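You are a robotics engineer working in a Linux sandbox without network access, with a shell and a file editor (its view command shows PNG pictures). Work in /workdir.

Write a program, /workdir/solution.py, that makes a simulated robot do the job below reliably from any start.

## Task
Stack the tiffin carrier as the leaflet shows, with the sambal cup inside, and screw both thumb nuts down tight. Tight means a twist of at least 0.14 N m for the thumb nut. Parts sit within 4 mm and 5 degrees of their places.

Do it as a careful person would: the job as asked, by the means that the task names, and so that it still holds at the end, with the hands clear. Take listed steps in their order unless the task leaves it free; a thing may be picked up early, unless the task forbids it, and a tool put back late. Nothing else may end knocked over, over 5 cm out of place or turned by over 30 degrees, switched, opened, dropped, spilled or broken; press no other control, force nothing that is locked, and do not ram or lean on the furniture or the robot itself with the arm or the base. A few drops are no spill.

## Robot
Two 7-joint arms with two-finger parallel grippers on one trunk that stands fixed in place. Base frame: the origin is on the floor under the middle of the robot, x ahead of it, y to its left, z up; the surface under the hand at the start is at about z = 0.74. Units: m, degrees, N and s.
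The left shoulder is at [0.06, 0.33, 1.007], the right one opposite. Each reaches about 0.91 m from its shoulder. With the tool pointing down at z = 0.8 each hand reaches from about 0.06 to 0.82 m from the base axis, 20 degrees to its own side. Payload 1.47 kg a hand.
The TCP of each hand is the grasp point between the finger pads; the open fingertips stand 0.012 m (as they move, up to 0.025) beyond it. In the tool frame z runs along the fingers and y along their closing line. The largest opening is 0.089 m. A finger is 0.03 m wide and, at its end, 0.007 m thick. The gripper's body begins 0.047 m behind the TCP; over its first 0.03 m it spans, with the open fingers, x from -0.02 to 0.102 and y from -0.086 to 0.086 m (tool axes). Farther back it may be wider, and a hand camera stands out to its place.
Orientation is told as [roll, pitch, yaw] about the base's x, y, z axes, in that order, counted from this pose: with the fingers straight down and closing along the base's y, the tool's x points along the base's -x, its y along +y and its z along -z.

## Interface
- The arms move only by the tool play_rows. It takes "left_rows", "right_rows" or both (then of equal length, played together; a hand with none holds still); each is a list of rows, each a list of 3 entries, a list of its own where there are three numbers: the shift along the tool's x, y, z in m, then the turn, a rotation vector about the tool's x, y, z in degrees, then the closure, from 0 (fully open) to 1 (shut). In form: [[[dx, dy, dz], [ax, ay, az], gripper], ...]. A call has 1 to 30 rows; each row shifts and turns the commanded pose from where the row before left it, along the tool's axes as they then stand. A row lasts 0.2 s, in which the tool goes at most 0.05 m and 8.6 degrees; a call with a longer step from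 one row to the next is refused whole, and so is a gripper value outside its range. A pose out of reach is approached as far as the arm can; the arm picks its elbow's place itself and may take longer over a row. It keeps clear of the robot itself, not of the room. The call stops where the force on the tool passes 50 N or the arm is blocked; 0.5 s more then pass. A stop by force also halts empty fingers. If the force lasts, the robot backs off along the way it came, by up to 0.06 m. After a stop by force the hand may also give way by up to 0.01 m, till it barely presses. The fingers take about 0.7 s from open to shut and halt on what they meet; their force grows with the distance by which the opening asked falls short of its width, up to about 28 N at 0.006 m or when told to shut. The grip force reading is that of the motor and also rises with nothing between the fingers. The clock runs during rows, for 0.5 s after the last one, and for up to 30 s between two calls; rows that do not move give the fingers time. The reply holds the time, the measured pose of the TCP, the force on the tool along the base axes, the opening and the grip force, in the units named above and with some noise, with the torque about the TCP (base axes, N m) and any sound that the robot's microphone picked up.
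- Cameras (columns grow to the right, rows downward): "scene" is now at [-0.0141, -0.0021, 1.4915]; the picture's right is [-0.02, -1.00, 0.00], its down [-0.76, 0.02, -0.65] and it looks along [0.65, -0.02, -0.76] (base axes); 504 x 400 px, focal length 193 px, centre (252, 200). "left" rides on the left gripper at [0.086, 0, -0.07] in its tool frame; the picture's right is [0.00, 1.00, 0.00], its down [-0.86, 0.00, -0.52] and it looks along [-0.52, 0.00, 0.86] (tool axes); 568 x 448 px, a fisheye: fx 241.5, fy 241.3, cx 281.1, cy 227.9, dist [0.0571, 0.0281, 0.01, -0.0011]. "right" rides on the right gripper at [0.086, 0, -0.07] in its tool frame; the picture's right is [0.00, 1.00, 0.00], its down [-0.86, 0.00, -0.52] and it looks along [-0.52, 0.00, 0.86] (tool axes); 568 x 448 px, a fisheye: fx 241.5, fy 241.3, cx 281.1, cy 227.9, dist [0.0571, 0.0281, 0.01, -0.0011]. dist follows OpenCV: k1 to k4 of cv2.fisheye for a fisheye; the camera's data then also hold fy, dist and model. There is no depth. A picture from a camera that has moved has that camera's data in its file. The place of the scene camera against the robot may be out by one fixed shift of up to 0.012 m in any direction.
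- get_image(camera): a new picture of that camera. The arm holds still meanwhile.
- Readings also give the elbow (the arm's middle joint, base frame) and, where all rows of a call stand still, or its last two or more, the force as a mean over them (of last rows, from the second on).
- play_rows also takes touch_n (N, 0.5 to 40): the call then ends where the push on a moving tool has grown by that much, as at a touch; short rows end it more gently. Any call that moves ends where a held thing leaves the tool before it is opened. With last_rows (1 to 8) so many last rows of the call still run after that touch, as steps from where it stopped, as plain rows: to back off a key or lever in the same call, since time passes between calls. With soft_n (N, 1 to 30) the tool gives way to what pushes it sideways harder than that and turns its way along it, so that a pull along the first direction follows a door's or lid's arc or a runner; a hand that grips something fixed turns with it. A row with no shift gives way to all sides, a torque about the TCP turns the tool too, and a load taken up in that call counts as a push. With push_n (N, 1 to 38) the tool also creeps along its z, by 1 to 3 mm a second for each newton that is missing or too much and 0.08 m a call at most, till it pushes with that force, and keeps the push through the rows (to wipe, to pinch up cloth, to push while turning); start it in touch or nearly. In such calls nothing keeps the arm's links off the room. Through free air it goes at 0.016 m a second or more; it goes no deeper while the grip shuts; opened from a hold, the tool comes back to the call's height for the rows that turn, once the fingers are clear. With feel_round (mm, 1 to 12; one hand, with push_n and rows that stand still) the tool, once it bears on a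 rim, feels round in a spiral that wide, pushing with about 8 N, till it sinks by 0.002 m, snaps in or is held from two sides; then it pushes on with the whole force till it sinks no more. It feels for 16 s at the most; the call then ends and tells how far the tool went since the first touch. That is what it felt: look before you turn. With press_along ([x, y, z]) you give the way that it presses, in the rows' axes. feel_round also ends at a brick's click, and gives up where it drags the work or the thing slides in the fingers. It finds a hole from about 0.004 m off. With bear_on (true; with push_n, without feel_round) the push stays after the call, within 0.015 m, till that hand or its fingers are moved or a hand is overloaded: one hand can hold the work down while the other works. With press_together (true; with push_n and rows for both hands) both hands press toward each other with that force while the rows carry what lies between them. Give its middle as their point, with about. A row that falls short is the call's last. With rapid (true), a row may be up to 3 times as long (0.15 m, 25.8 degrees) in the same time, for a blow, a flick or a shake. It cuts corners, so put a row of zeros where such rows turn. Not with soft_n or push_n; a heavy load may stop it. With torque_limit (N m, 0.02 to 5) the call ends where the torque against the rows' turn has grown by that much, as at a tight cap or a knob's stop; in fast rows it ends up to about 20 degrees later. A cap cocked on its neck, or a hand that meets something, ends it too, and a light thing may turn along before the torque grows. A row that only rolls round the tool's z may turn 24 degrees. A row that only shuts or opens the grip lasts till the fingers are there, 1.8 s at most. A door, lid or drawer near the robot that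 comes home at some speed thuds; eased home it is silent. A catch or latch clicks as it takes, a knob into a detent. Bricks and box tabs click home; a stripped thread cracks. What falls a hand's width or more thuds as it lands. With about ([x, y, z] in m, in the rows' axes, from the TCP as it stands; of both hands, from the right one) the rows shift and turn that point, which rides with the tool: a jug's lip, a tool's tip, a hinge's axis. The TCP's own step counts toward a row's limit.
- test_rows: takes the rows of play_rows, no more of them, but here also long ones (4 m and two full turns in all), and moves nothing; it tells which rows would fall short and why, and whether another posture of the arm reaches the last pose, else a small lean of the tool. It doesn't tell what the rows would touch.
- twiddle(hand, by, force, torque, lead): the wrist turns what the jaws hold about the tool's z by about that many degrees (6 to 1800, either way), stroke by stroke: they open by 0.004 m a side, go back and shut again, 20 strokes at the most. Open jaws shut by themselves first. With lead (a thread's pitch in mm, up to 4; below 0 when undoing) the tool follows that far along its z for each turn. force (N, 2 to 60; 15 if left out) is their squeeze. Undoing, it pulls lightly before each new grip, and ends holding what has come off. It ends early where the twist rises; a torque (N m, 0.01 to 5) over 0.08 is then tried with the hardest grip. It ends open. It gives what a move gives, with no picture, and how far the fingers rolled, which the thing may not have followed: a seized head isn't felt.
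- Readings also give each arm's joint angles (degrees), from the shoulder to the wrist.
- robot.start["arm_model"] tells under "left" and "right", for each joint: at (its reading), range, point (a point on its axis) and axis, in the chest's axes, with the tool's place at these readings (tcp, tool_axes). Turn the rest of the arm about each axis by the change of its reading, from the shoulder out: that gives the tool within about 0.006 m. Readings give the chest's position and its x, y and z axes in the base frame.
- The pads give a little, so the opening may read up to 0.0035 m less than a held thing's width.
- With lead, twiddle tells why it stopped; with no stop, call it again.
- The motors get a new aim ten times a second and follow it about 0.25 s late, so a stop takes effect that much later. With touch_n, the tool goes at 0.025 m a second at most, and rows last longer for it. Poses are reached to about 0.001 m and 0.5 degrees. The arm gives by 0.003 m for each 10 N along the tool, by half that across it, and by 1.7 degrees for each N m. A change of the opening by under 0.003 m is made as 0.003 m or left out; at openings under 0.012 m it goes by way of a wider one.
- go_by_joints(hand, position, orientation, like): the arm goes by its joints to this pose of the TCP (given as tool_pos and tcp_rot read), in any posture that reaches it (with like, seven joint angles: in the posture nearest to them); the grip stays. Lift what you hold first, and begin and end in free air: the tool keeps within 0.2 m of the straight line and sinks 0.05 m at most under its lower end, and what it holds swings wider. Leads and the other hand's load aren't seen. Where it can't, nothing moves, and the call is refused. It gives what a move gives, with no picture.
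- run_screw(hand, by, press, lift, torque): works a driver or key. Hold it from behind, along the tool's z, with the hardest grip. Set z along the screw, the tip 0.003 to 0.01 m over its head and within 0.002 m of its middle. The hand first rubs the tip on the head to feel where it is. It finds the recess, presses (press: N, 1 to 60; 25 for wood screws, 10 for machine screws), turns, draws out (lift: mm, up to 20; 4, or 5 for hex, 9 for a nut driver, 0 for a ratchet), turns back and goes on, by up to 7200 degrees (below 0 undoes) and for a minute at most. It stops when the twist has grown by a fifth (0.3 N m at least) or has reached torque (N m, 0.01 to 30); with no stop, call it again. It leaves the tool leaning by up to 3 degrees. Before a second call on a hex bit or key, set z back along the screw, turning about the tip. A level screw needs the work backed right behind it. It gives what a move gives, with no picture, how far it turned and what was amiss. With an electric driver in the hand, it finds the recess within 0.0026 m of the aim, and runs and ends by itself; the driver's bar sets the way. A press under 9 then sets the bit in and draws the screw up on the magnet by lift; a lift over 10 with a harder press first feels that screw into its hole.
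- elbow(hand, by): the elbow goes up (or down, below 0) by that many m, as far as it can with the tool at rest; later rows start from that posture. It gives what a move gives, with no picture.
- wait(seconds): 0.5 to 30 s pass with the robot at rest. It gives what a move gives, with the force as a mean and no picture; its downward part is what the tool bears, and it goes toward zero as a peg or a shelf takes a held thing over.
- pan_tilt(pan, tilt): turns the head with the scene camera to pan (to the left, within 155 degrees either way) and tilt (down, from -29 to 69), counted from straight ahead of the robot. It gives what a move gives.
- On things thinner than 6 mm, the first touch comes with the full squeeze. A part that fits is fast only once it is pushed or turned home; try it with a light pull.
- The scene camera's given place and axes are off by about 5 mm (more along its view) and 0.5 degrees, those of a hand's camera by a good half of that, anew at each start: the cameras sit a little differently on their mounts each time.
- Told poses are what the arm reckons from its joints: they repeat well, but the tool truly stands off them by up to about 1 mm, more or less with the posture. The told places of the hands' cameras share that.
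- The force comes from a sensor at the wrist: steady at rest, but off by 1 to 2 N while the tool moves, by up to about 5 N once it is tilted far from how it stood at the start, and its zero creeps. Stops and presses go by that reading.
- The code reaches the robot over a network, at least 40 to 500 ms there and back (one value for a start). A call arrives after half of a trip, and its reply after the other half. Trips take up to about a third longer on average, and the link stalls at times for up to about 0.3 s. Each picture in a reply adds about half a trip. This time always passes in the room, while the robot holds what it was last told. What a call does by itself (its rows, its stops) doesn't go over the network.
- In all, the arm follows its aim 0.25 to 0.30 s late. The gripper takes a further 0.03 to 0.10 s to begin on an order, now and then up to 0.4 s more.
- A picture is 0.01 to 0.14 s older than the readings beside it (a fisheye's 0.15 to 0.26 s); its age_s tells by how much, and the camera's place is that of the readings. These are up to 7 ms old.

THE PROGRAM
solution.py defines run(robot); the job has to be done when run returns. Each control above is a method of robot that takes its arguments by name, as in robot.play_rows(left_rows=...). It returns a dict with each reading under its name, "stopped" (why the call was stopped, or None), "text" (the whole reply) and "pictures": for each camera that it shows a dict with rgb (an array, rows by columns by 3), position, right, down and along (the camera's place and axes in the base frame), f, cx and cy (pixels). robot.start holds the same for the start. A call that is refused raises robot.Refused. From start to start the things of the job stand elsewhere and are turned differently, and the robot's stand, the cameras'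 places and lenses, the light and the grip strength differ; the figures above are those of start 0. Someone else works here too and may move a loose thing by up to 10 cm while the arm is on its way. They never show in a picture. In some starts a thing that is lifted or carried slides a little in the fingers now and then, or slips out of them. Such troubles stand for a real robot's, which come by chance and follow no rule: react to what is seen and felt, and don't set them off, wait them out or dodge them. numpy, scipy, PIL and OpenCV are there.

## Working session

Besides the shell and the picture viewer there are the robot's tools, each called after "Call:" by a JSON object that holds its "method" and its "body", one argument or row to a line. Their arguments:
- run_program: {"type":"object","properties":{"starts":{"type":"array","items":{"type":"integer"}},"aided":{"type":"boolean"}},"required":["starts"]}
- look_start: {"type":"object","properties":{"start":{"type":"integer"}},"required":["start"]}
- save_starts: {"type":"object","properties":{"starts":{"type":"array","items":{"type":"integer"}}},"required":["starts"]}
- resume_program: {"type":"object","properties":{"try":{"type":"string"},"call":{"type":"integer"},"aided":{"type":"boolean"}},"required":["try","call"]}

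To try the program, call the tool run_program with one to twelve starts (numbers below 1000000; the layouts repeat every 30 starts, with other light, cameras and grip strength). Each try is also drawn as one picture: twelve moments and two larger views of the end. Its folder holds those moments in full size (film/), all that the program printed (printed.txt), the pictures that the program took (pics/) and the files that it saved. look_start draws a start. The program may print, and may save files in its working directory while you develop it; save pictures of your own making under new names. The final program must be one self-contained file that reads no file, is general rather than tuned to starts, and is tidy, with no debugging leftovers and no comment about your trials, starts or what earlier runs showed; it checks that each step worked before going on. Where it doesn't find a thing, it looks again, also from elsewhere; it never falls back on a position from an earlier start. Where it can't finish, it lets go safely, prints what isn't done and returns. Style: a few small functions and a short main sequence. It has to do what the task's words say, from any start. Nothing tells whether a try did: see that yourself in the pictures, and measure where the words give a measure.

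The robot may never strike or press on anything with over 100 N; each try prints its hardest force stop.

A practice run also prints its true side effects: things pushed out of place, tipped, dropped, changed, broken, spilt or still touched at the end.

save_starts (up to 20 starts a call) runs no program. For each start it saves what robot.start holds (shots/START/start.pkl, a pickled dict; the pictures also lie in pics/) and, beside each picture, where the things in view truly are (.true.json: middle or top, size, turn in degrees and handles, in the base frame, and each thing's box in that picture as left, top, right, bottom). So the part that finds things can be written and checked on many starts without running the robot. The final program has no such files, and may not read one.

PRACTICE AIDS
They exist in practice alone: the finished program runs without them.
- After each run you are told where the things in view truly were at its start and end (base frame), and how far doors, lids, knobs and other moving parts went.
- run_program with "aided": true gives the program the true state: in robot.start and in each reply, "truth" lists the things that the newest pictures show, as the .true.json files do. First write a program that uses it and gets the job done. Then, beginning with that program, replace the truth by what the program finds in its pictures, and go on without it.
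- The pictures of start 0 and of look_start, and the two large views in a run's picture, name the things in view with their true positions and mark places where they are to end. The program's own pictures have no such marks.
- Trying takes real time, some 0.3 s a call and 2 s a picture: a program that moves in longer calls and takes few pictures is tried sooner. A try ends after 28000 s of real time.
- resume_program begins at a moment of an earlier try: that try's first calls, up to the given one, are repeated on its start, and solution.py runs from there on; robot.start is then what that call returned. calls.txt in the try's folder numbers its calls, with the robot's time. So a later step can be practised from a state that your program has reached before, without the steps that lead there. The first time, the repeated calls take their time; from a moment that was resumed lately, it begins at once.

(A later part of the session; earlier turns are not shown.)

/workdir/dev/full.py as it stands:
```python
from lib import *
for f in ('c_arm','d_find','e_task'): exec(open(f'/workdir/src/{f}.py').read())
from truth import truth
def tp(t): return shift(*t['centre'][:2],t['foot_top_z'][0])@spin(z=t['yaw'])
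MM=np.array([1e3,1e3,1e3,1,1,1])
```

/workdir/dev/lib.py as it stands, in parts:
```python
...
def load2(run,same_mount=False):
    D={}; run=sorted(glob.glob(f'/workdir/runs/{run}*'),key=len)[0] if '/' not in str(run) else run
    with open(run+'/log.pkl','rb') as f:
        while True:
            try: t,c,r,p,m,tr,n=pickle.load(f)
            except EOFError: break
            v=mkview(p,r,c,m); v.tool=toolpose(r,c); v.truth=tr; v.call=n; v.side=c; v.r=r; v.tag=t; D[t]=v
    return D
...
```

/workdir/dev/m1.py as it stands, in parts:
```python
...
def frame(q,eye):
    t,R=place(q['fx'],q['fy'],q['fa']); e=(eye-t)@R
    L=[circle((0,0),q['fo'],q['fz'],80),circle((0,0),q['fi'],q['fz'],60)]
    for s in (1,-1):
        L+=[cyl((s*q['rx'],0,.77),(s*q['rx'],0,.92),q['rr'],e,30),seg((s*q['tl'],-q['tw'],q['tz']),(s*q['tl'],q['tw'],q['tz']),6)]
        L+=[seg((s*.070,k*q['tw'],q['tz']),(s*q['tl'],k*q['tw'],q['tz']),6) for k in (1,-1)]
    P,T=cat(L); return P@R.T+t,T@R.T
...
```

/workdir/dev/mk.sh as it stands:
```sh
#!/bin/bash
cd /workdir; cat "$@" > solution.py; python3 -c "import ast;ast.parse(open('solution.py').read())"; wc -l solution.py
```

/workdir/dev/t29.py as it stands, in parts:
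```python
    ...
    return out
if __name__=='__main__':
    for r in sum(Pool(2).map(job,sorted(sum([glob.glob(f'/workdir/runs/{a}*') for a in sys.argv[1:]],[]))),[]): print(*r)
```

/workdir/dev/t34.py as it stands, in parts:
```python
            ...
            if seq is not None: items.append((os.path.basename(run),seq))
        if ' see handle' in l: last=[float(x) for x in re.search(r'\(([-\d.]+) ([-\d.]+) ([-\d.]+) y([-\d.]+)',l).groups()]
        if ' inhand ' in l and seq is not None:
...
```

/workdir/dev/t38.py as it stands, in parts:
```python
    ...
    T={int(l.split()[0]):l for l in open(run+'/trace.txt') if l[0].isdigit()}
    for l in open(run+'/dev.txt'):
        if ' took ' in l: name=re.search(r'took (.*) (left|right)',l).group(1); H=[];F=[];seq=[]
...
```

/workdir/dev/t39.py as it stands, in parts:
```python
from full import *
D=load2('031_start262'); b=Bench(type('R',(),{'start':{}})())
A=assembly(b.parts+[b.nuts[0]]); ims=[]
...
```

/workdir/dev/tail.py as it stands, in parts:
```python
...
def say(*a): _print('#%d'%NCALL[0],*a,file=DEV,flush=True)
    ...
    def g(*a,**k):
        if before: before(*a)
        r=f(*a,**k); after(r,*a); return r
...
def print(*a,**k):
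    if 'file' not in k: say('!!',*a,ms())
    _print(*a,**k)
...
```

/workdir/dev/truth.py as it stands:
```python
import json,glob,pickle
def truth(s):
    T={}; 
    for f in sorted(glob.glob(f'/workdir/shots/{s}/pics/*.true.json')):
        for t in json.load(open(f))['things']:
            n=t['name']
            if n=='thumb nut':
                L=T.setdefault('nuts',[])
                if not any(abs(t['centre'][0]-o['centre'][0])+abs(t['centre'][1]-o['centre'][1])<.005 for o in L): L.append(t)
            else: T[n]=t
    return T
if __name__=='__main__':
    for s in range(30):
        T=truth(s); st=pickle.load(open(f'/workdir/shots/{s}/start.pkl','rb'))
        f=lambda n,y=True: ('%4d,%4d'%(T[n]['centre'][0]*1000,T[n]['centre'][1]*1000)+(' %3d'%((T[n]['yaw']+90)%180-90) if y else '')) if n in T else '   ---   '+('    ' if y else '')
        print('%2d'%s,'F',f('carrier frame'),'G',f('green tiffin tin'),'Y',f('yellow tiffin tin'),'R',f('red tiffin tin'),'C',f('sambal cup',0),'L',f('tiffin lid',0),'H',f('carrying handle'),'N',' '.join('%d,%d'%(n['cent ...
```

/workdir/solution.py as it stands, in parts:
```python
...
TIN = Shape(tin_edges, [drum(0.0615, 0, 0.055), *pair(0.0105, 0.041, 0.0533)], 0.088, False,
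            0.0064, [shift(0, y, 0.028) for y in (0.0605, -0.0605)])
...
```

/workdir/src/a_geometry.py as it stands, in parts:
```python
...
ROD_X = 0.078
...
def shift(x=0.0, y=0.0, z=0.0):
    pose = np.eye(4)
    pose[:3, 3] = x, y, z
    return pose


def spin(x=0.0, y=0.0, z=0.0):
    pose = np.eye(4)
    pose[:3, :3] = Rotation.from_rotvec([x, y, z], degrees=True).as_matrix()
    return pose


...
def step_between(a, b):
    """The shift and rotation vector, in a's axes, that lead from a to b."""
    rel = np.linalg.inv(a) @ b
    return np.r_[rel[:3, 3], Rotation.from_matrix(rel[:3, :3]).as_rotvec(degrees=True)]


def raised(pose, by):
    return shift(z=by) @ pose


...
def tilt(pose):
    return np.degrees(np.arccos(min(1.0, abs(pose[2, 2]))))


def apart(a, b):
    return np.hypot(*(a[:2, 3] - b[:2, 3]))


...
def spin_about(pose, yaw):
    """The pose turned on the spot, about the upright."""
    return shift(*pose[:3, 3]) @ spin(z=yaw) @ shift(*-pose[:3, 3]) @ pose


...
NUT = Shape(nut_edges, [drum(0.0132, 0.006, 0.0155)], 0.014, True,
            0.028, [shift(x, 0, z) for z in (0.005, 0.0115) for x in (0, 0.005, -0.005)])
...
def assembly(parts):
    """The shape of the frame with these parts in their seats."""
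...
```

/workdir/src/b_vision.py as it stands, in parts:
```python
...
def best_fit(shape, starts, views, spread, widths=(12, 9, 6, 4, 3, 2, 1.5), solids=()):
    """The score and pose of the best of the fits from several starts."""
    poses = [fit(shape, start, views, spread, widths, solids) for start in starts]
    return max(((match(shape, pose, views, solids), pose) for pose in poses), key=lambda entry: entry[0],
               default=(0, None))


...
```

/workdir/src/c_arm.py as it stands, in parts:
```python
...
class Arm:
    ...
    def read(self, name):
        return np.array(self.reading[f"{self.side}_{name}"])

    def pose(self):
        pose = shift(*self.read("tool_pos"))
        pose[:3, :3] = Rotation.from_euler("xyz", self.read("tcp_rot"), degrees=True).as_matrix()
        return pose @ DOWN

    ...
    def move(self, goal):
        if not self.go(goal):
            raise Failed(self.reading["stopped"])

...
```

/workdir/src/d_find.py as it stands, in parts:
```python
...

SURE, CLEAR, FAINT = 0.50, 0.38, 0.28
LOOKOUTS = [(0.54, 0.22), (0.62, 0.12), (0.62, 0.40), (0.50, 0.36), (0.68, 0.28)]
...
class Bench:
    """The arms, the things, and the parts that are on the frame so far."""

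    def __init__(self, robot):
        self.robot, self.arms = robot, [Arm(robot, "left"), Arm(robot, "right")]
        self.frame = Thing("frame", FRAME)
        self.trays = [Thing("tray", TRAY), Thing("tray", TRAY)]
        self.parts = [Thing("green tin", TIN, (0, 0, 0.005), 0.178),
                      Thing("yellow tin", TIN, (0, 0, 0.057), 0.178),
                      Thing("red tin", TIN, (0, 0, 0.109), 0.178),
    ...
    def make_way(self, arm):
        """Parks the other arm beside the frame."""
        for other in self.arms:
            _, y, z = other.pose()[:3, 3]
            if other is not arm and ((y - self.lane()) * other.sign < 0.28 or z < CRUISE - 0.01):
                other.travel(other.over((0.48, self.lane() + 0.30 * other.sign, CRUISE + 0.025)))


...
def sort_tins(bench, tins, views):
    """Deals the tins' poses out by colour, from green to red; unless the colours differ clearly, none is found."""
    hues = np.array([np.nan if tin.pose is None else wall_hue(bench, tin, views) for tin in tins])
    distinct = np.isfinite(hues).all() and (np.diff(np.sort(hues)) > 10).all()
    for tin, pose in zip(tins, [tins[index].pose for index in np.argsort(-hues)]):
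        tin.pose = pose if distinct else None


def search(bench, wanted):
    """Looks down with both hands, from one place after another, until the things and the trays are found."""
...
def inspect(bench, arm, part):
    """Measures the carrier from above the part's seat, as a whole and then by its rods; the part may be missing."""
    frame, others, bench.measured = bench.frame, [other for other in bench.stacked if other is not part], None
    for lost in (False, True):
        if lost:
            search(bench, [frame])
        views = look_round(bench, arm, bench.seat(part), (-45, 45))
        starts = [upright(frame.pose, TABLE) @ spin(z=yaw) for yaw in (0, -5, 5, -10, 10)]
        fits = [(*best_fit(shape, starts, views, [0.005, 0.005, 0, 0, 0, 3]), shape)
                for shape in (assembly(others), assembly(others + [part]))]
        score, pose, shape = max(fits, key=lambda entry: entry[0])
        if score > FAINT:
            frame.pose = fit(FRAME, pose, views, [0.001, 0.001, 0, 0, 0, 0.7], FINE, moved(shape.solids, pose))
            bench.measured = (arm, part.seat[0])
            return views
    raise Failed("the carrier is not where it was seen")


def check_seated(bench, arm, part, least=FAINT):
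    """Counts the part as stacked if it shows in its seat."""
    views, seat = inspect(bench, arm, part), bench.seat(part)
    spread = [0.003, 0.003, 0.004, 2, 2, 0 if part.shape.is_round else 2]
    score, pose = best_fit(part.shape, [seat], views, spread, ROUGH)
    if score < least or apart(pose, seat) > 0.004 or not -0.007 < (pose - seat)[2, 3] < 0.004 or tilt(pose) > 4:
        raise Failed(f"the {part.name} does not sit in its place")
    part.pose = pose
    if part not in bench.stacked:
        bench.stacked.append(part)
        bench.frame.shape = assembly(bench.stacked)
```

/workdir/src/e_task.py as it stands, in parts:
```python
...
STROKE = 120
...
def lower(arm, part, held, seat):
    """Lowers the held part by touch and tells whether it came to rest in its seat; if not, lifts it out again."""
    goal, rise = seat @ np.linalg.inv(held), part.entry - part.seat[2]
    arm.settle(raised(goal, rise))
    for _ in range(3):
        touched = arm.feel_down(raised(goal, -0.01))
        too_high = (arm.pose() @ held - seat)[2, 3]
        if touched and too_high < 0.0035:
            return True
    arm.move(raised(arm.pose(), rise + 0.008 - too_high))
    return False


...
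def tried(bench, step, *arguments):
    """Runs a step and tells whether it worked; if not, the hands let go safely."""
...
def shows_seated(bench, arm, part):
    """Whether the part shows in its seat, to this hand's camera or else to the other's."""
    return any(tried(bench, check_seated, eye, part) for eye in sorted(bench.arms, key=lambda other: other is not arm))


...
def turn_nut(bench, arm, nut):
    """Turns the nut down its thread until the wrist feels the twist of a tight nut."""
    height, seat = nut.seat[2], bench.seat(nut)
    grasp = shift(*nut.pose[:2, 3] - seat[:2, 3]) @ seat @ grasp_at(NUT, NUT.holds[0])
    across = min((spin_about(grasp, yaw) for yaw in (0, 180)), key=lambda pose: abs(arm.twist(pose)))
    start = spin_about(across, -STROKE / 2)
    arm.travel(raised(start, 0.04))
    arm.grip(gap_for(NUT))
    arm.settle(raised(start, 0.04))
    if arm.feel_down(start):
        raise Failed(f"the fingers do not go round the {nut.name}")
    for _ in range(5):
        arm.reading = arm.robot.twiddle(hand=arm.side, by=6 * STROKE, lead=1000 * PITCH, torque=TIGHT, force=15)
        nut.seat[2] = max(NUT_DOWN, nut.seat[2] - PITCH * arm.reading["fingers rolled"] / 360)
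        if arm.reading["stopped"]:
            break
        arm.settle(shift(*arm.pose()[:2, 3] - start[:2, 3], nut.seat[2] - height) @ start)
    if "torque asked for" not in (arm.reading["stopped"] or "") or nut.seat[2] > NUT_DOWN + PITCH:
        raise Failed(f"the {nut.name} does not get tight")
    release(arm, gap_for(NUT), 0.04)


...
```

View /workdir/view/a.png

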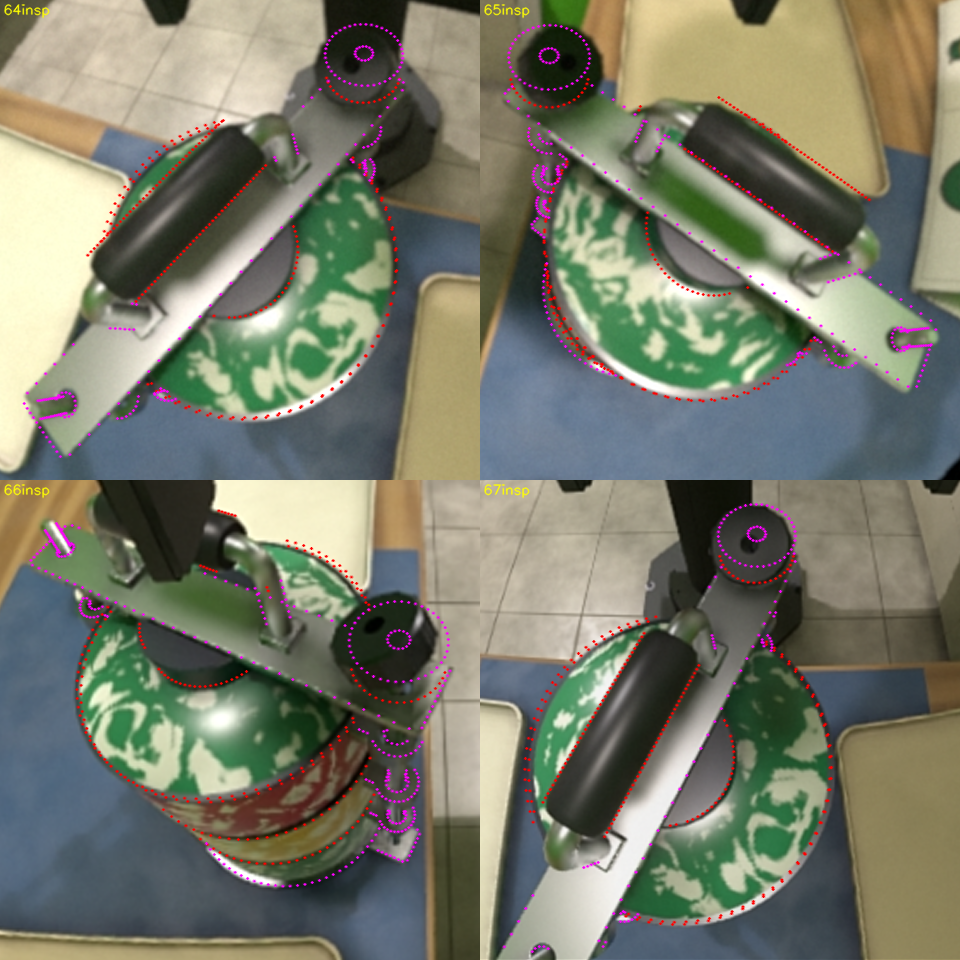

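```bash
cd /workdir/dev && cat > t40.py <<'EOF'
from full import *
import re,os
from multiprocessing import Pool
def job(run):
    D=load2(run); b=Bench(type('R',(),{'start':{}})()); L=open(run+'/dev.txt').read().split('\n'); out=[]; rng=np.random.default_rng(1); K=list(D)
    for i,l in enumerate(L):
        if l.split()[1:3]==['seated','first'] or l.split()[1:3]==['seated','handle']:
            m=L[i-1]; tag=m.split()[2]; x,y,z,h=map(float,re.search(r'\(([-\d.]+) ([-\d.]+) ([-\d.]+) y([-\d.]+)',m).groups())
            V=[D[K[K.index(tag)-1]],D[tag]]; f=shift(x/1e3,y/1e3,.74)@spin(z=h); A=assembly(b.parts+([b.nuts[0]] if 'first' in l else []))
            s0,p0=best_fit(A,[f],V,[.005,.005,0,0,0,3]); o=[]
            for r in (.008,.014,.03):
                a=rng.uniform(0,6.3); g=shift(r*np.cos(a),r*np.sin(a))@f
                s,p=best_fit(A,[g@spin(z=y) for y in (0,-5,5,-10,10)],V,[.005,.005,0,0,0,3]); o.append((r,s,apart(p,p0)))
            out.append((s0,o))
            if len(out)==2: break
    return out
if __name__=='__main__':
    R=sum(Pool(6).map(job,sorted(glob.glob('/workdir/runs/03[01]_*'))),[])
    print('true',np.sort([r[0] for r in R]).round(2))
    W=[(s,d) for _,o in R for r,s,d in o if d>.002]; print('false',sorted([(round(float(s),2),round(d*1e3)) for s,d in W])[::-1][:14],len(W))
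    for k,r in enumerate((.008,.014,.03)): print(r,np.mean([o[k][2]<.002 for _,o in R]))
    D=load2('031_start262'); f=shift(.551,.058,.74)@spin(z=155); seat=f@shift(ROD_X,0,.204)
    for tags in (['64insp','65insp'],['66insp','67insp']):
        for t in (2,5,10):
            s,p=best_fit(NUT,[seat],[D[k] for k in tags],[.003,.003,.004,t,t,0],(9,6,4,3,2,1.5)); print(t,round(s,2),(step_between(seat,p)*MM).round(1))
EOF
nproc; time python3 t40.py
```

```text
2
Still running in the background as job /tmp/bash_jobs.1000/c0acddef0afd (pid 10406).
```

```bash
cat /tmp/bash_jobs.1000/c0acddef0afd/stdout /tmp/bash_jobs.1000/c0acddef0afd/stderr
```

```text
2
true [0.31 0.34 0.39 0.39 0.39 0.4  0.4  0.42 0.42 0.43 0.43 0.43 0.44 0.45 0.46 0.46 0.47 0.47 0.48 0.48 0.49 0.49 0.49 0.5  0.5  0.5  0.51 0.51 0.51 0.52 0.52 0.52 0.52 0.54 0.54 0.55 0.55 0.56 0.56
 0.56 0.57 0.57 0.57 0.57 0.57 0.57 0.58 0.58]
false [(0.28, 3), (0.24, 8), (0.24, 4), (0.22, 8), (0.18, 8), (0.18, 8), (0.18, 5), (0.16, 9), (0.15, 14), (0.14, 13), (0.14, 10), (0.14, 8), (0.14, 6), (0.13, 11)] 98
0.008 0.9583333333333334
0.014 0.0
0.03 0.0
2 0.27 [-3.6  0.6  1.8 -0.2 -1.2  0. ]
5 0.48 [ -1.2   0.4   1.9  -0.7 -15.7   0. ]
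10 0.54 [  0.    0.3   2.3  -1.9 -21.7  -0. ]
2 0.32 [-2.1  1.5  1.4  0.7 -1.3  0. ]
5 0.33 [-1.2  2.5  1.2  4.2 -4.7  0. ]
10 0.51 [  0.4   2.4   2.3   5.9 -19.    0. ]

real	9m46.408s
user	12m3.835s
sys	1m32.355s
```

```bash
cd /workdir && python3 - <<'EOF'
p='src/e_task.py'; s=open(p).read()
s=s.replace('''        if touched and too_high < 0.0035:
            return True
    arm.move(raised(arm.pose(), rise + 0.008 - too_high))
''','''        if too_high < 0.001:
            break
    if touched and too_high < 0.003:
        return True
    arm.move(raised(arm.pose(), rise + 0.008 - too_high))
''')
s=s.replace('''    start = spin_about(across, -STROKE / 2)
''','''    start = spin_about(across, -STROKE / 2)
    bench.make_way(arm)
''')
open(p,'w').write(s)
p='src/d_find.py'; s=open(p).read()
s=s.replace("SURE, CLEAR, FAINT = 0.50, 0.38, 0.28","SURE, CLEAR, FAINT, BARE = 0.50, 0.38, 0.28, 0.20")
s=s.replace("        if score > FAINT:\n            frame.pose","        if score > (BARE if lost else FAINT):\n            frame.pose")
s=s.replace('''    """Counts the part as stacked if it shows in its seat."""
    views, seat = inspect(bench, arm, part), bench.seat(part)
    spread = [0.003, 0.003, 0.004, 2, 2, 0 if part.shape.is_round else 2]
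''','''    """Counts the part as stacked if it shows in its seat; a nut may lean on its rod until it is turned."""
    views, seat = inspect(bench, arm, part), bench.seat(part)
    lean = 30 if part.shape is NUT and part not in bench.stacked else 4
    spread = [0.003, 0.003, 0.004, lean / 2, lean / 2, 0 if part.shape.is_round else 2]
''')
s=s.replace("< 0.004 or tilt(pose) > 4:","< 0.004 or tilt(pose) > lean:")
open(p,'w').write(s)
EOF
grep -E ' cal |found second' runs/031_start262/dev.txt | cut -c1-120 | head -3; grep -E '^39[4-6] ' runs/031_start262/calls.txt | cut -c1-100; head -3 runs/031_start262/calls.txt | cut -c1-150
cat > dev/res262.py <<'EOF'
def assemble(bench):
    import re
    for a,m in zip(bench.arms,MOUNTS): a.mount[:]=np.array(m)/MM
    bench.frame.pose=shift(.551,.058,.74)@spin(z=155); bench.stacked=list(bench.parts); bench.frame.shape=assembly(bench.stacked)
    for p in bench.parts: p.pose=bench.seat(p)
    nut=bench.nuts[0]; nut.pose=shift(.546,.22,.744); bench.nuts[1].pose=shift(.531,.39,.744)
    say(shows_seated(bench,bench.arms[0],nut)); tried(bench,screw_down,nut)
    say([t for t in SPY[0].truth if 'nut' in t['name']])
EOF
python3 - <<'EOF'
import re
M=[[float(x) for x in re.search(r'\[([^]]*)\]',l).group(1).split()] for l in open('/workdir/runs/031_start262/dev.txt') if ' cal ' in l]
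open('/workdir/dev/res262.py','a').write(f'MOUNTS={M}\n'); print(M)
EOF
dev/mk.sh src/*.py dev/harness.py dev/tail.py dev/res262.py
```

```text
#16  found second thumb nut (531.7 397.3 741.8 y-0.0 t0.0) err(0.7 7.3 -2.2 y0.0)
#50 cal left [ 2.56 -1.17  6.42 -0.11  0.37  0.22] (554.5 55.5 740.0 y155.7 t0.0) err(0.5 -0.5 0.0 y0.7) [0.31, 0.7, 0.5
#61 cal right [ 1.59 -1.67  3.56 -0.08 -0.05 -0.07] (554.8 55.4 739.9 y155.1 t0.0) err(0.8 -0.6 -0.1 y0.1) [0.67, 0.42, 
394 620.7 s wait
395 620.8 s get_image
396 627.6 s go_by_joints
1 3.7 s go_by_joints
2 8.1 s go_by_joints
3 9.2 s wait
[[2.56, -1.17, 6.42, -0.11, 0.37, 0.22], [1.59, -1.67, 3.56, -0.08, -0.05, -0.07]]
1145 solution.py
```

Call:
{"method": "resume_program", "body": {
  "try": "031_start262",
  "call": 394,
  "aided": true
}}

```text
start 262: the program ran to its end; ended at 1015 s after 88 calls; force stops 0; side effects: none; picture: runs/032_start262/film.png
truly, at the start (base frame, m): carrier frame middle [0.646, 0.014, 0.847], turned -22.0 degrees; green tiffin tin middle [0.667, -0.32, 0.773], turned 0.0 degrees; yellow tiffin tin middle [0.661, 0.391, 0.773], turned 5.0 degrees; red tiffin tin middle [0.674, 0.242, 0.773], turned 5.0 degrees; sambal cup middle [0.548, 0.306, 0.761], turned -175.0 degrees; tiffin lid middle [0.692, -0.177, 0.76], turned 180.0 degrees; carrying handle middle [0.542, -0.232, 0.769], turned -90.0 degrees; thumb nut middle [0.531, 0.39, 0.752], turned -175.0 degrees; thumb nut middle [0.546, 0.22, 0.752], turned -175.0 degrees; beige tray middle [0.633, 0.314, 0.747], turned -85.0 degrees; cream tray middle [0.637, -0.252, 0.747], turned -90.0 degrees
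truly, at the end (base frame, m): carrier frame middle [0.55, 0.059, 0.847], turned -25.0 degrees; green tiffin tin middle [0.55, 0.059, 0.774], turned -25.0 degrees; yellow tiffin tin middle [0.548, 0.058, 0.826], turned -25.0 degrees; red tiffin tin middle [0.55, 0.058, 0.878], turned -25.0 degrees; tiffin lid middle [0.549, 0.059, 0.917], turned -114.0 degrees; carrying handle middle [0.548, 0.058, 0.958], turned 155.0 degrees; thumb nut middle [0.531, 0.39, 0.752], turned -175.0 degrees; thumb nut middle [0.479, 0.091, 0.946], turned 55.0 degrees; cream tray middle [0.637, -0.252, 0.747], turned -90.0 degrees; beige tray middle [0.633, 0.314, 0.747], turned -85.0 degrees
Not done: put on the second thumb nut, tighten the second thumb nut
```

```bash
cd /workdir && cut -c1-330 runs/032_start262/dev.txt; grep -A1 twiddle runs/032_start262/trace.txt | grep -v '^--' | sed -E "s/n=0 \{.*\} t=/t=/; s/J=.*e=\[[^]]*\]//" | cut -c1-200 | paste - - | cut -c1-280 | head -8
```

```text
#23  found frame (551.5 57.8 739.0 y155.1 t0.0) err(0.5 -0.2 -1.0 y0.1)
#23  found tray (636.6 -252.3 740.5 y89.8 t0.0) err(-0.4 -0.3 0.5 y-0.2)
#23  found tray (632.7 313.0 739.4 y95.3 t0.0) err(-0.3 -1.0 -0.6 y0.3)
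#23  found first thumb nut (546.0 220.0 744.0 y-0.0 t0.0) err(63.0 130.0 -198.0 y0.0)
#23  found second thumb nut (531.0 390.0 744.0 y-0.0 t0.0) err(0.0 0.0 0.0 y0.0)
#31  inspect 7search left (550.3 58.7 740.0 y155.7 t0.0) err(-0.7 0.7 0.0 y0.7) [0.27, 0.27]
#31 seated first thumb nut [ -0.2  -0.6   2.6  -3.4 -24.6   0. ] [0.5] t 713.2
#31 True
#54  turned 0.198
#80  found frame (551.3 59.1 738.3 y155.3 t0.0) err(1.3 0.1 -1.7 y0.3)
#80  found tray (637.5 -252.7 740.4 y89.7 t0.0) err(0.5 -0.7 0.4 y-0.3)
#80  found tray (633.1 312.9 740.5 y95.3 t0.0) err(0.1 -1.1 0.5 y0.3)
#80  found second thumb nut (531.0 390.0 744.0 y-0.0 t0.0) err(0.0 0.0 0.0 y0.0)
#87  inspect 17search left (549.9 58.0 740.0 y155.8 t0.0) err(-0.1 -1.0 0.0 y0.8) [0.25, 0.28]
#87 seated first thumb nut [ 0.  -0.8 -2.5 -2.  -0.3  0. ] [0.57] t 1007.6
#87 [{'name': 'thumb nut', 'centre': [0.531, 0.39, 0.752], 'size': [0.028, 0.028, 0.016], 'yaw': -175.0, 'tilt': 0, 'foot_top_z': [0.744, 0.76]}, {'name': 'thumb nut', 'centre': [0.479, 0.091, 0.946], 'size': [0.028, 0.028, 0.016], 'yaw': 55.0, 'tilt': 0, 'foot_top_z': [0.938, 0.954]}]
#88 !! Not done: put on the second thumb nut, tighten the second thumb nut []
39 twiddle l t=781.1 p=[0.4798, 0.0908, 0.9725] r=[-0.3, -0.2, 95.6] F=[0.2, -0.9, 0.2] T=[0.14, 0.02, 0.0] o=0.0429 g=0.1  	      | fingers rolled: 720.0 | strokes: 6
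43 twiddle l t=835.6 p=[0.4795, 0.091, 0.9691] r=[0.3, -0.5, 95.9] F=[0.1, -1.0, -0.1] T=[0.17, 0.02, -0.01] o=0.0421 g=0.0  	      | fingers rolled: 720.0 | strokes: 6
47 twiddle l t=889.1 p=[0.4788, 0.0909, 0.9689] r=[-0.8, 0.6, 95.3] F=[-0.1, -0.7, -0.2] T=[0.11, -0.01, 0.0] o=0.0421 g=0.1  	      | fingers rolled: 720.0 | strokes: 6
51 twiddle l t=907.1 p=[0.4785, 0.091, 0.9675] r=[-0.1, 0.1, -2.7] F=[-0.1, -0.7, -0.1] T=[0.12, -0.01, -0.01] o=0.0421 g=0.0  the twist at the wrist rose to the torque asked for	      | fingers rolled: 62.0 | strokes: 3 | stopped: the twist at the wrist rose to the torque asked 
```

```bash
cd /workdir/dev && cat > t41.py <<'EOF'
import glob,re,os,numpy as np
n=0
for run in sorted(glob.glob('/workdir/runs/01[3-6]_*')+glob.glob('/workdir/runs/02[789]_*')+glob.glob('/workdir/runs/03[01]_*')):
    if not os.path.exists(run+'/dev.txt'): continue
    n+=1; first={}; took=set()
    for l in open(run+'/dev.txt'):
        if ' took ' in l: took.add(re.search(r'took (.*) (left|right)',l).group(1))
        m=re.search(r'(found|see) ([a-z ]+?) (?:\d+\w+ )?\(([-\d.]+) ([-\d.]+) [-\d.]+ y([-\d.]+).*err\(([-\d.]+) ([-\d.]+) ',l)
        if not m or m.group(2) in('tray','frame'): continue
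        name=m.group(2); e=np.array([float(m.group(6)),float(m.group(7))]); p=np.array([float(m.group(3)),float(m.group(4))])-e
        if np.hypot(*e)>15: continue
        if name not in first: first[name]=p; first[name+'y']=float(m.group(5))
        elif np.hypot(*(p-first[name]))>6 and m.group(1)=='see':
            if not('nut' in name and np.hypot(*(p-first[name]))>105): print(os.path.basename(run),name,first[name].round(),(p-first[name]).round(),round(float(m.group(5))-first[name+'y']),'after take' if name in took else '')
            first[name]=p
print(n)
EOF
python3 t41.py
```

```text
013_start6 red tin [715.  95.] [-16.  72.] 174 
014_start28 green tin [ 627. -473.] [-30.   2.] -1 
015_start41 second thumb nut [703. 484.] [-93.  10.] 3 
015_start54 green tin [ 672. -272.] [-26. -15.] 1 
016_start38 green tin [ 739. -281.] [-37.   9.] 1 
016_start40 second thumb nut [519. 390.] [ 19. -57.] 1 
016_start55 handle [ 535. -280.] [ 96. -27.] 11 
016_start57 green tin [ 618. -366.] [-25.  18.] 0 
027_start210 handle [ 507. -348.] [-7. -1.] -4 after take
027_start211 green tin [ 634. -421.] [-25.  17.] 0 
027_start215 sambal cup [538. 273.] [44. 37.] 1 
027_start224 red tin [715. 145.] [-19.  63.] 4 
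028_start226 red tin [659. 297.] [10. 28.] 0 
028_start228 lid [ 685. -125.] [-62.   3.] 0 
028_start233 sambal cup [549. 300.] [ 49. -16.] 4 
028_start236 red tin [668. 147.] [ 3. 88.] 176 
030_start240 lid [ 666. -279.] [-55.  -5.] 4 
030_start241 lid [ 648. -277.] [-57.  -1.] 4 
030_start246 first thumb nut [585.  85.] [39. 58.] 0 
030_start249 green tin [ 710. -368.] [-30.   7.] 0 
031_start255 yellow tin [660. 286.] [-30.   5.] 1 
73
```

```bash
cd /workdir && grep -l -E 'cannot find the second|nut is not on the carrier|held thing left' runs/*/dev.txt; for r in 013_start21; do grep -A12 'held thing left' runs/$r/dev.txt | cut -c1-150; done; for r in $(grep -l -E 'cannot find the second' runs/*/dev.txt); do echo $r; grep '!!' $r | cut -c1-120 | head -8; done; for r in $(grep -l -E 'held thing left' runs/*/trace.txt); do echo $r; grep -B4 -A3 'held thing left' $r | grep -v 'joints allow' | sed -E "s/J=.*e=\[[^]]*\]//" | cut -c1-150 | head -5; done
```

```text
runs/013_start21/dev.txt
runs/014_start28/dev.txt
runs/015_start38/dev.txt
runs/015_start58/dev.txt
runs/027_start210/dev.txt
runs/027_start211/dev.txt
#368 !! stack: stopped in row 4 (left hand): the held thing left the tool; the commanded pose is now the measured one []
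#377  see second thumb nut 65take (602.9 147.9 742.7 y-0.0 t0.0) err(0.9 -0.1 -1.3 y0.0) [0.59]
#380  see second thumb nut 66take (602.7 147.2 742.8 y-0.0 t0.0) err(0.7 -0.8 -1.2 y0.0) [0.6]
#384 !! stack: the second thumb nut is not where it was seen []
#397  found frame (638.3 11.0 740.0 y62.3 t0.0) err(0.3 -1.0 0.0 y-0.7)
#397  found second thumb nut (603.0 147.6 742.6 y-0.0 t0.0) err(1.0 -0.4 -1.4 y0.0)
#401  see second thumb nut 69take (602.8 147.5 742.7 y-0.0 t0.0) err(0.8 -0.5 -1.3 y0.0) [0.69]
#404  see second thumb nut 70take (602.5 147.3 743.1 y-0.0 t0.0) err(0.5 -0.7 -0.9 y0.0) [0.57]
#408 !! stack: the second thumb nut is not where it was seen []
#421  found frame (638.3 11.0 740.0 y62.3 t0.0) err(0.3 -1.0 0.0 y-0.7)
#421  found second thumb nut (603.6 146.7 742.5 y-0.0 t0.0) err(1.6 -1.3 -1.5 y0.0)
#424  see second thumb nut 73take (602.9 147.7 742.8 y-0.0 t0.0) err(0.9 -0.3 -1.2 y0.0) [0.69]
#427  see second thumb nut 74take (602.8 147.3 743.6 y-0.0 t0.0) err(0.8 -0.7 -0.4 y0.0) [0.61]
runs/015_start38/dev.txt
#30 !! Trouble: cannot find the second thumb nut [0.35, 0.19, 0.19, 0.24]
#59 !! Trouble: cannot find the second thumb nut [0.35, 0.25, 0.26, 0.19]
#88 !! Trouble: cannot find the second thumb nut [0.34, 0.33, 0.19, 0.19]
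#88 !! Trouble: the parts are not ready to be stacked []
#88 !! Not done: put on the green tin, put on the yellow tin, put on the red tin, put on the sambal cup, put on the lid,
runs/013_start21/trace.txt
365 play_rows l n=1 {} t=669.7 p=[0.602, 0.1485, 0.8009] r=[-0.2, 0.1, -89.7] F=[-0.3, 0.5, -2.4] T=[-0.14, -0.01, -0.08] o=0.0299 g=25.1  
366 wait l n=0 {'seconds': 0.5} t=670.8 p=[0.6029, 0.1478, 0.8018] r=[-0.3, -0.1, -89.6] F=[0.0, 0.7, -2.2] T=[-0.1, 0.01, -0.04] o=0.0299 g=24.8  
367 get_image {'camera': 'left'}
368 play_rows l n=6 {} t=672.5 p=[0.6009, 0.1466, 0.9323] r=[0.0, 0.3, -89.7] F=[-0.3, -0.3, -2.4] T=[0.06, -0.08, -0.07] o=0.0299 g=24.6  stopped in 
369 play_rows l n=30 {'touch_n': 4} t=679.2 p=[0.6023, 0.1467, 0.7822] r=[-0.4, 0.3, -89.6] F=[-0.2, 0.1, 0.0] T=[0.0, -0.03, -0.02] o=0.0284 g=25.1  
runs/027_start210/trace.txt
256 play_rows r n=1 {} t=442.0 p=[0.5069, -0.3474, 0.8236] r=[-0.1, -0.1, 95.2] F=[-0.5, 0.0, -0.1] T=[-0.03, -0.08, -0.01] o=0.0167 g=27.9  
257 wait r n=0 {'seconds': 0.5} t=443.2 p=[0.5074, -0.3474, 0.8248] r=[-0.2, -0.1, 95.1] F=[-0.4, -0.6, -1.1] T=[0.05, -0.06, -0.01] o=0.0167 g=27.9  
258 get_image {'camera': 'right'}
259 play_rows r n=6 {} t=445.9 p=[0.5065, -0.3476, 0.9838] r=[-0.2, -0.1, 95.1] F=[-0.3, -0.1, -0.5] T=[-0.03, -0.05, -0.02] o=0.0 g=17.1  stopped in 
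260 play_rows r n=1 {} t=447.0 p=[0.5066, -0.3476, 0.9838] r=[-0.2, -0.1, 95.2] F=[-0.6, -0.1, -0.1] T=[-0.02, -0.1, -0.02] o=0.03 g=0.0  
runs/027_start211/trace.txt
254 play_rows r n=1 {} t=486.6 p=[0.6483, -0.2763, 0.8173] r=[-0.1, 0.0, -176.0] F=[-0.2, -0.1, -0.7] T=[0.01, -0.04, 0.01] o=0.0501 g=25.0  
255 wait r n=0 {'seconds': 0.5} t=487.8 p=[0.6482, -0.2764, 0.817] r=[-0.2, 0.0, -176.1] F=[-0.2, 0.1, -1.1] T=[-0.02, -0.04, 0.0] o=0.0501 g=24.7  
256 get_image {'camera': 'right'}
257 play_rows r n=6 {} t=490.5 p=[0.6485, -0.2763, 0.9668] r=[-0.2, 0.4, -176.1] F=[-0.5, 0.1, 0.1] T=[-0.01, -0.06, 0.0] o=0.0 g=20.6  stopped in row
258 play_rows r n=1 {} t=491.7 p=[0.6484, -0.2764, 0.9669] r=[-0.2, 0.2, -176.1] F=[-0.4, 0.1, -0.1] T=[-0.01, -0.06, 0.01] o=0.03 g=0.0  
```

```bash
cd /workdir && python3 - <<'EOF'
p='src/d_find.py'; s=open(p).read()
s=s.replace("distinct = np.isfinite(hues).all() and (np.diff(np.sort(hues)) > 10).all()","distinct = (np.diff(np.sort(hues)) > 10).all()")
s=s.replace('''    """The arms, the things, and the parts that are on the frame so far."""''','''    """The arms, the things in the leaflet's order, and the parts that are on the frame so far."""''')
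open(p,'w').write(s)
p='src/e_task.py'; s=open(p).read()
s=s.replace('arm.reading["fingers rolled"]','arm.reading.get("fingers rolled", 0)')
open(p,'w').write(s)
EOF
dev/mk.sh src/*.py; python3 -m pyflakes solution.py 2>&1 | head; python3 - <<'EOF'
import ast,re,collections
s=open('/workdir/solution.py').read(); t=ast.parse(s)
names=[n.name for n in ast.walk(t) if isinstance(n,(ast.FunctionDef,ast.ClassDef))]+[x.id for n in t.body if isinstance(n,ast.Assign) for tt in n.targets for x in ast.walk(tt) if isinstance(x,ast.Name)]
print([n for n in names if len(re.findall(r'\b'+n+r'\b',s))<2])
print(max(map(len,s.split('\n'))), sorted(((n.end_lineno-n.lineno+1,n.name) for n in ast.walk(t) if isinstance(n,ast.FunctionDef)),reverse=True)[:6])
print([i+1 for i,l in enumerate(s.split('\n')) if l.startswith('# ---') and s.split('\n')[i-2]!=''])
EOF
grep -n "print\|open(" solution.py
```

```text
1060 solution.py
python3.13: No module named pyflakes
['run']
122 [(30, 'fit'), (26, 'candidates'), (24, 'search'), (21, 'turn_nut'), (18, 'take'), (16, 'plan_grasp')]
[294, 458, 588, 796]
945:        print(f"Trouble: {trouble}")
1060:    print("Not done: " + ", ".join(undone) if undone else "The carrier is stacked and both thumb nuts are tight.")
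```

```bash
cd /workdir && for f in src/b_vision.py src/c_arm.py src/d_find.py src/e_task.py; do sed -i '1i\\' $f; done; dev/mk.sh src/*.py; awk 'length>120{print FILENAME":"FNR": "$0}' src/*.py; sed -n 290,297p solution.py
```

```text
1064 solution.py
src/e_task.py:86:     spread = [0.004, 0.004, 0.004, 1, 1, 0] if shape.is_round else [0.004, 0.002, 0.004, 2, 6 if shape is TIN else 1.5, 3]

    solids = FRAME.solids + [planes for part in parts for planes in moved(part.shape.solids, shift(*part.seat))]
    return Shape(edges, solids, FRAME.radius, False, FRAME.width, FRAME.holds)


# ---------------------------------------------------------------- seeing

def sample(image, spots):
```

```bash
cd /workdir && python3 - <<'EOF'
p='src/e_task.py'; s=open(p).read()
s=s.replace("""    spread = [0.004, 0.004, 0.004, 1, 1, 0] if shape.is_round else [0.004, 0.002, 0.004, 2, 6 if shape is TIN else 1.5, 3]
""","""    pitch = 6 if shape is TIN else 1.5
    spread = [0.004, 0.004, 0.004, 1, 1, 0] if shape.is_round else [0.004, 0.002, 0.004, 2, pitch, 3]
""")
open(p,'w').write(s)
EOF
dev/mk.sh src/*.py; cp solution.py dev/final_v1.py; md5sum solution.py
```

```text
1065 solution.py
e74e66d6643c83605e54bcfe39e703c9  solution.py
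```

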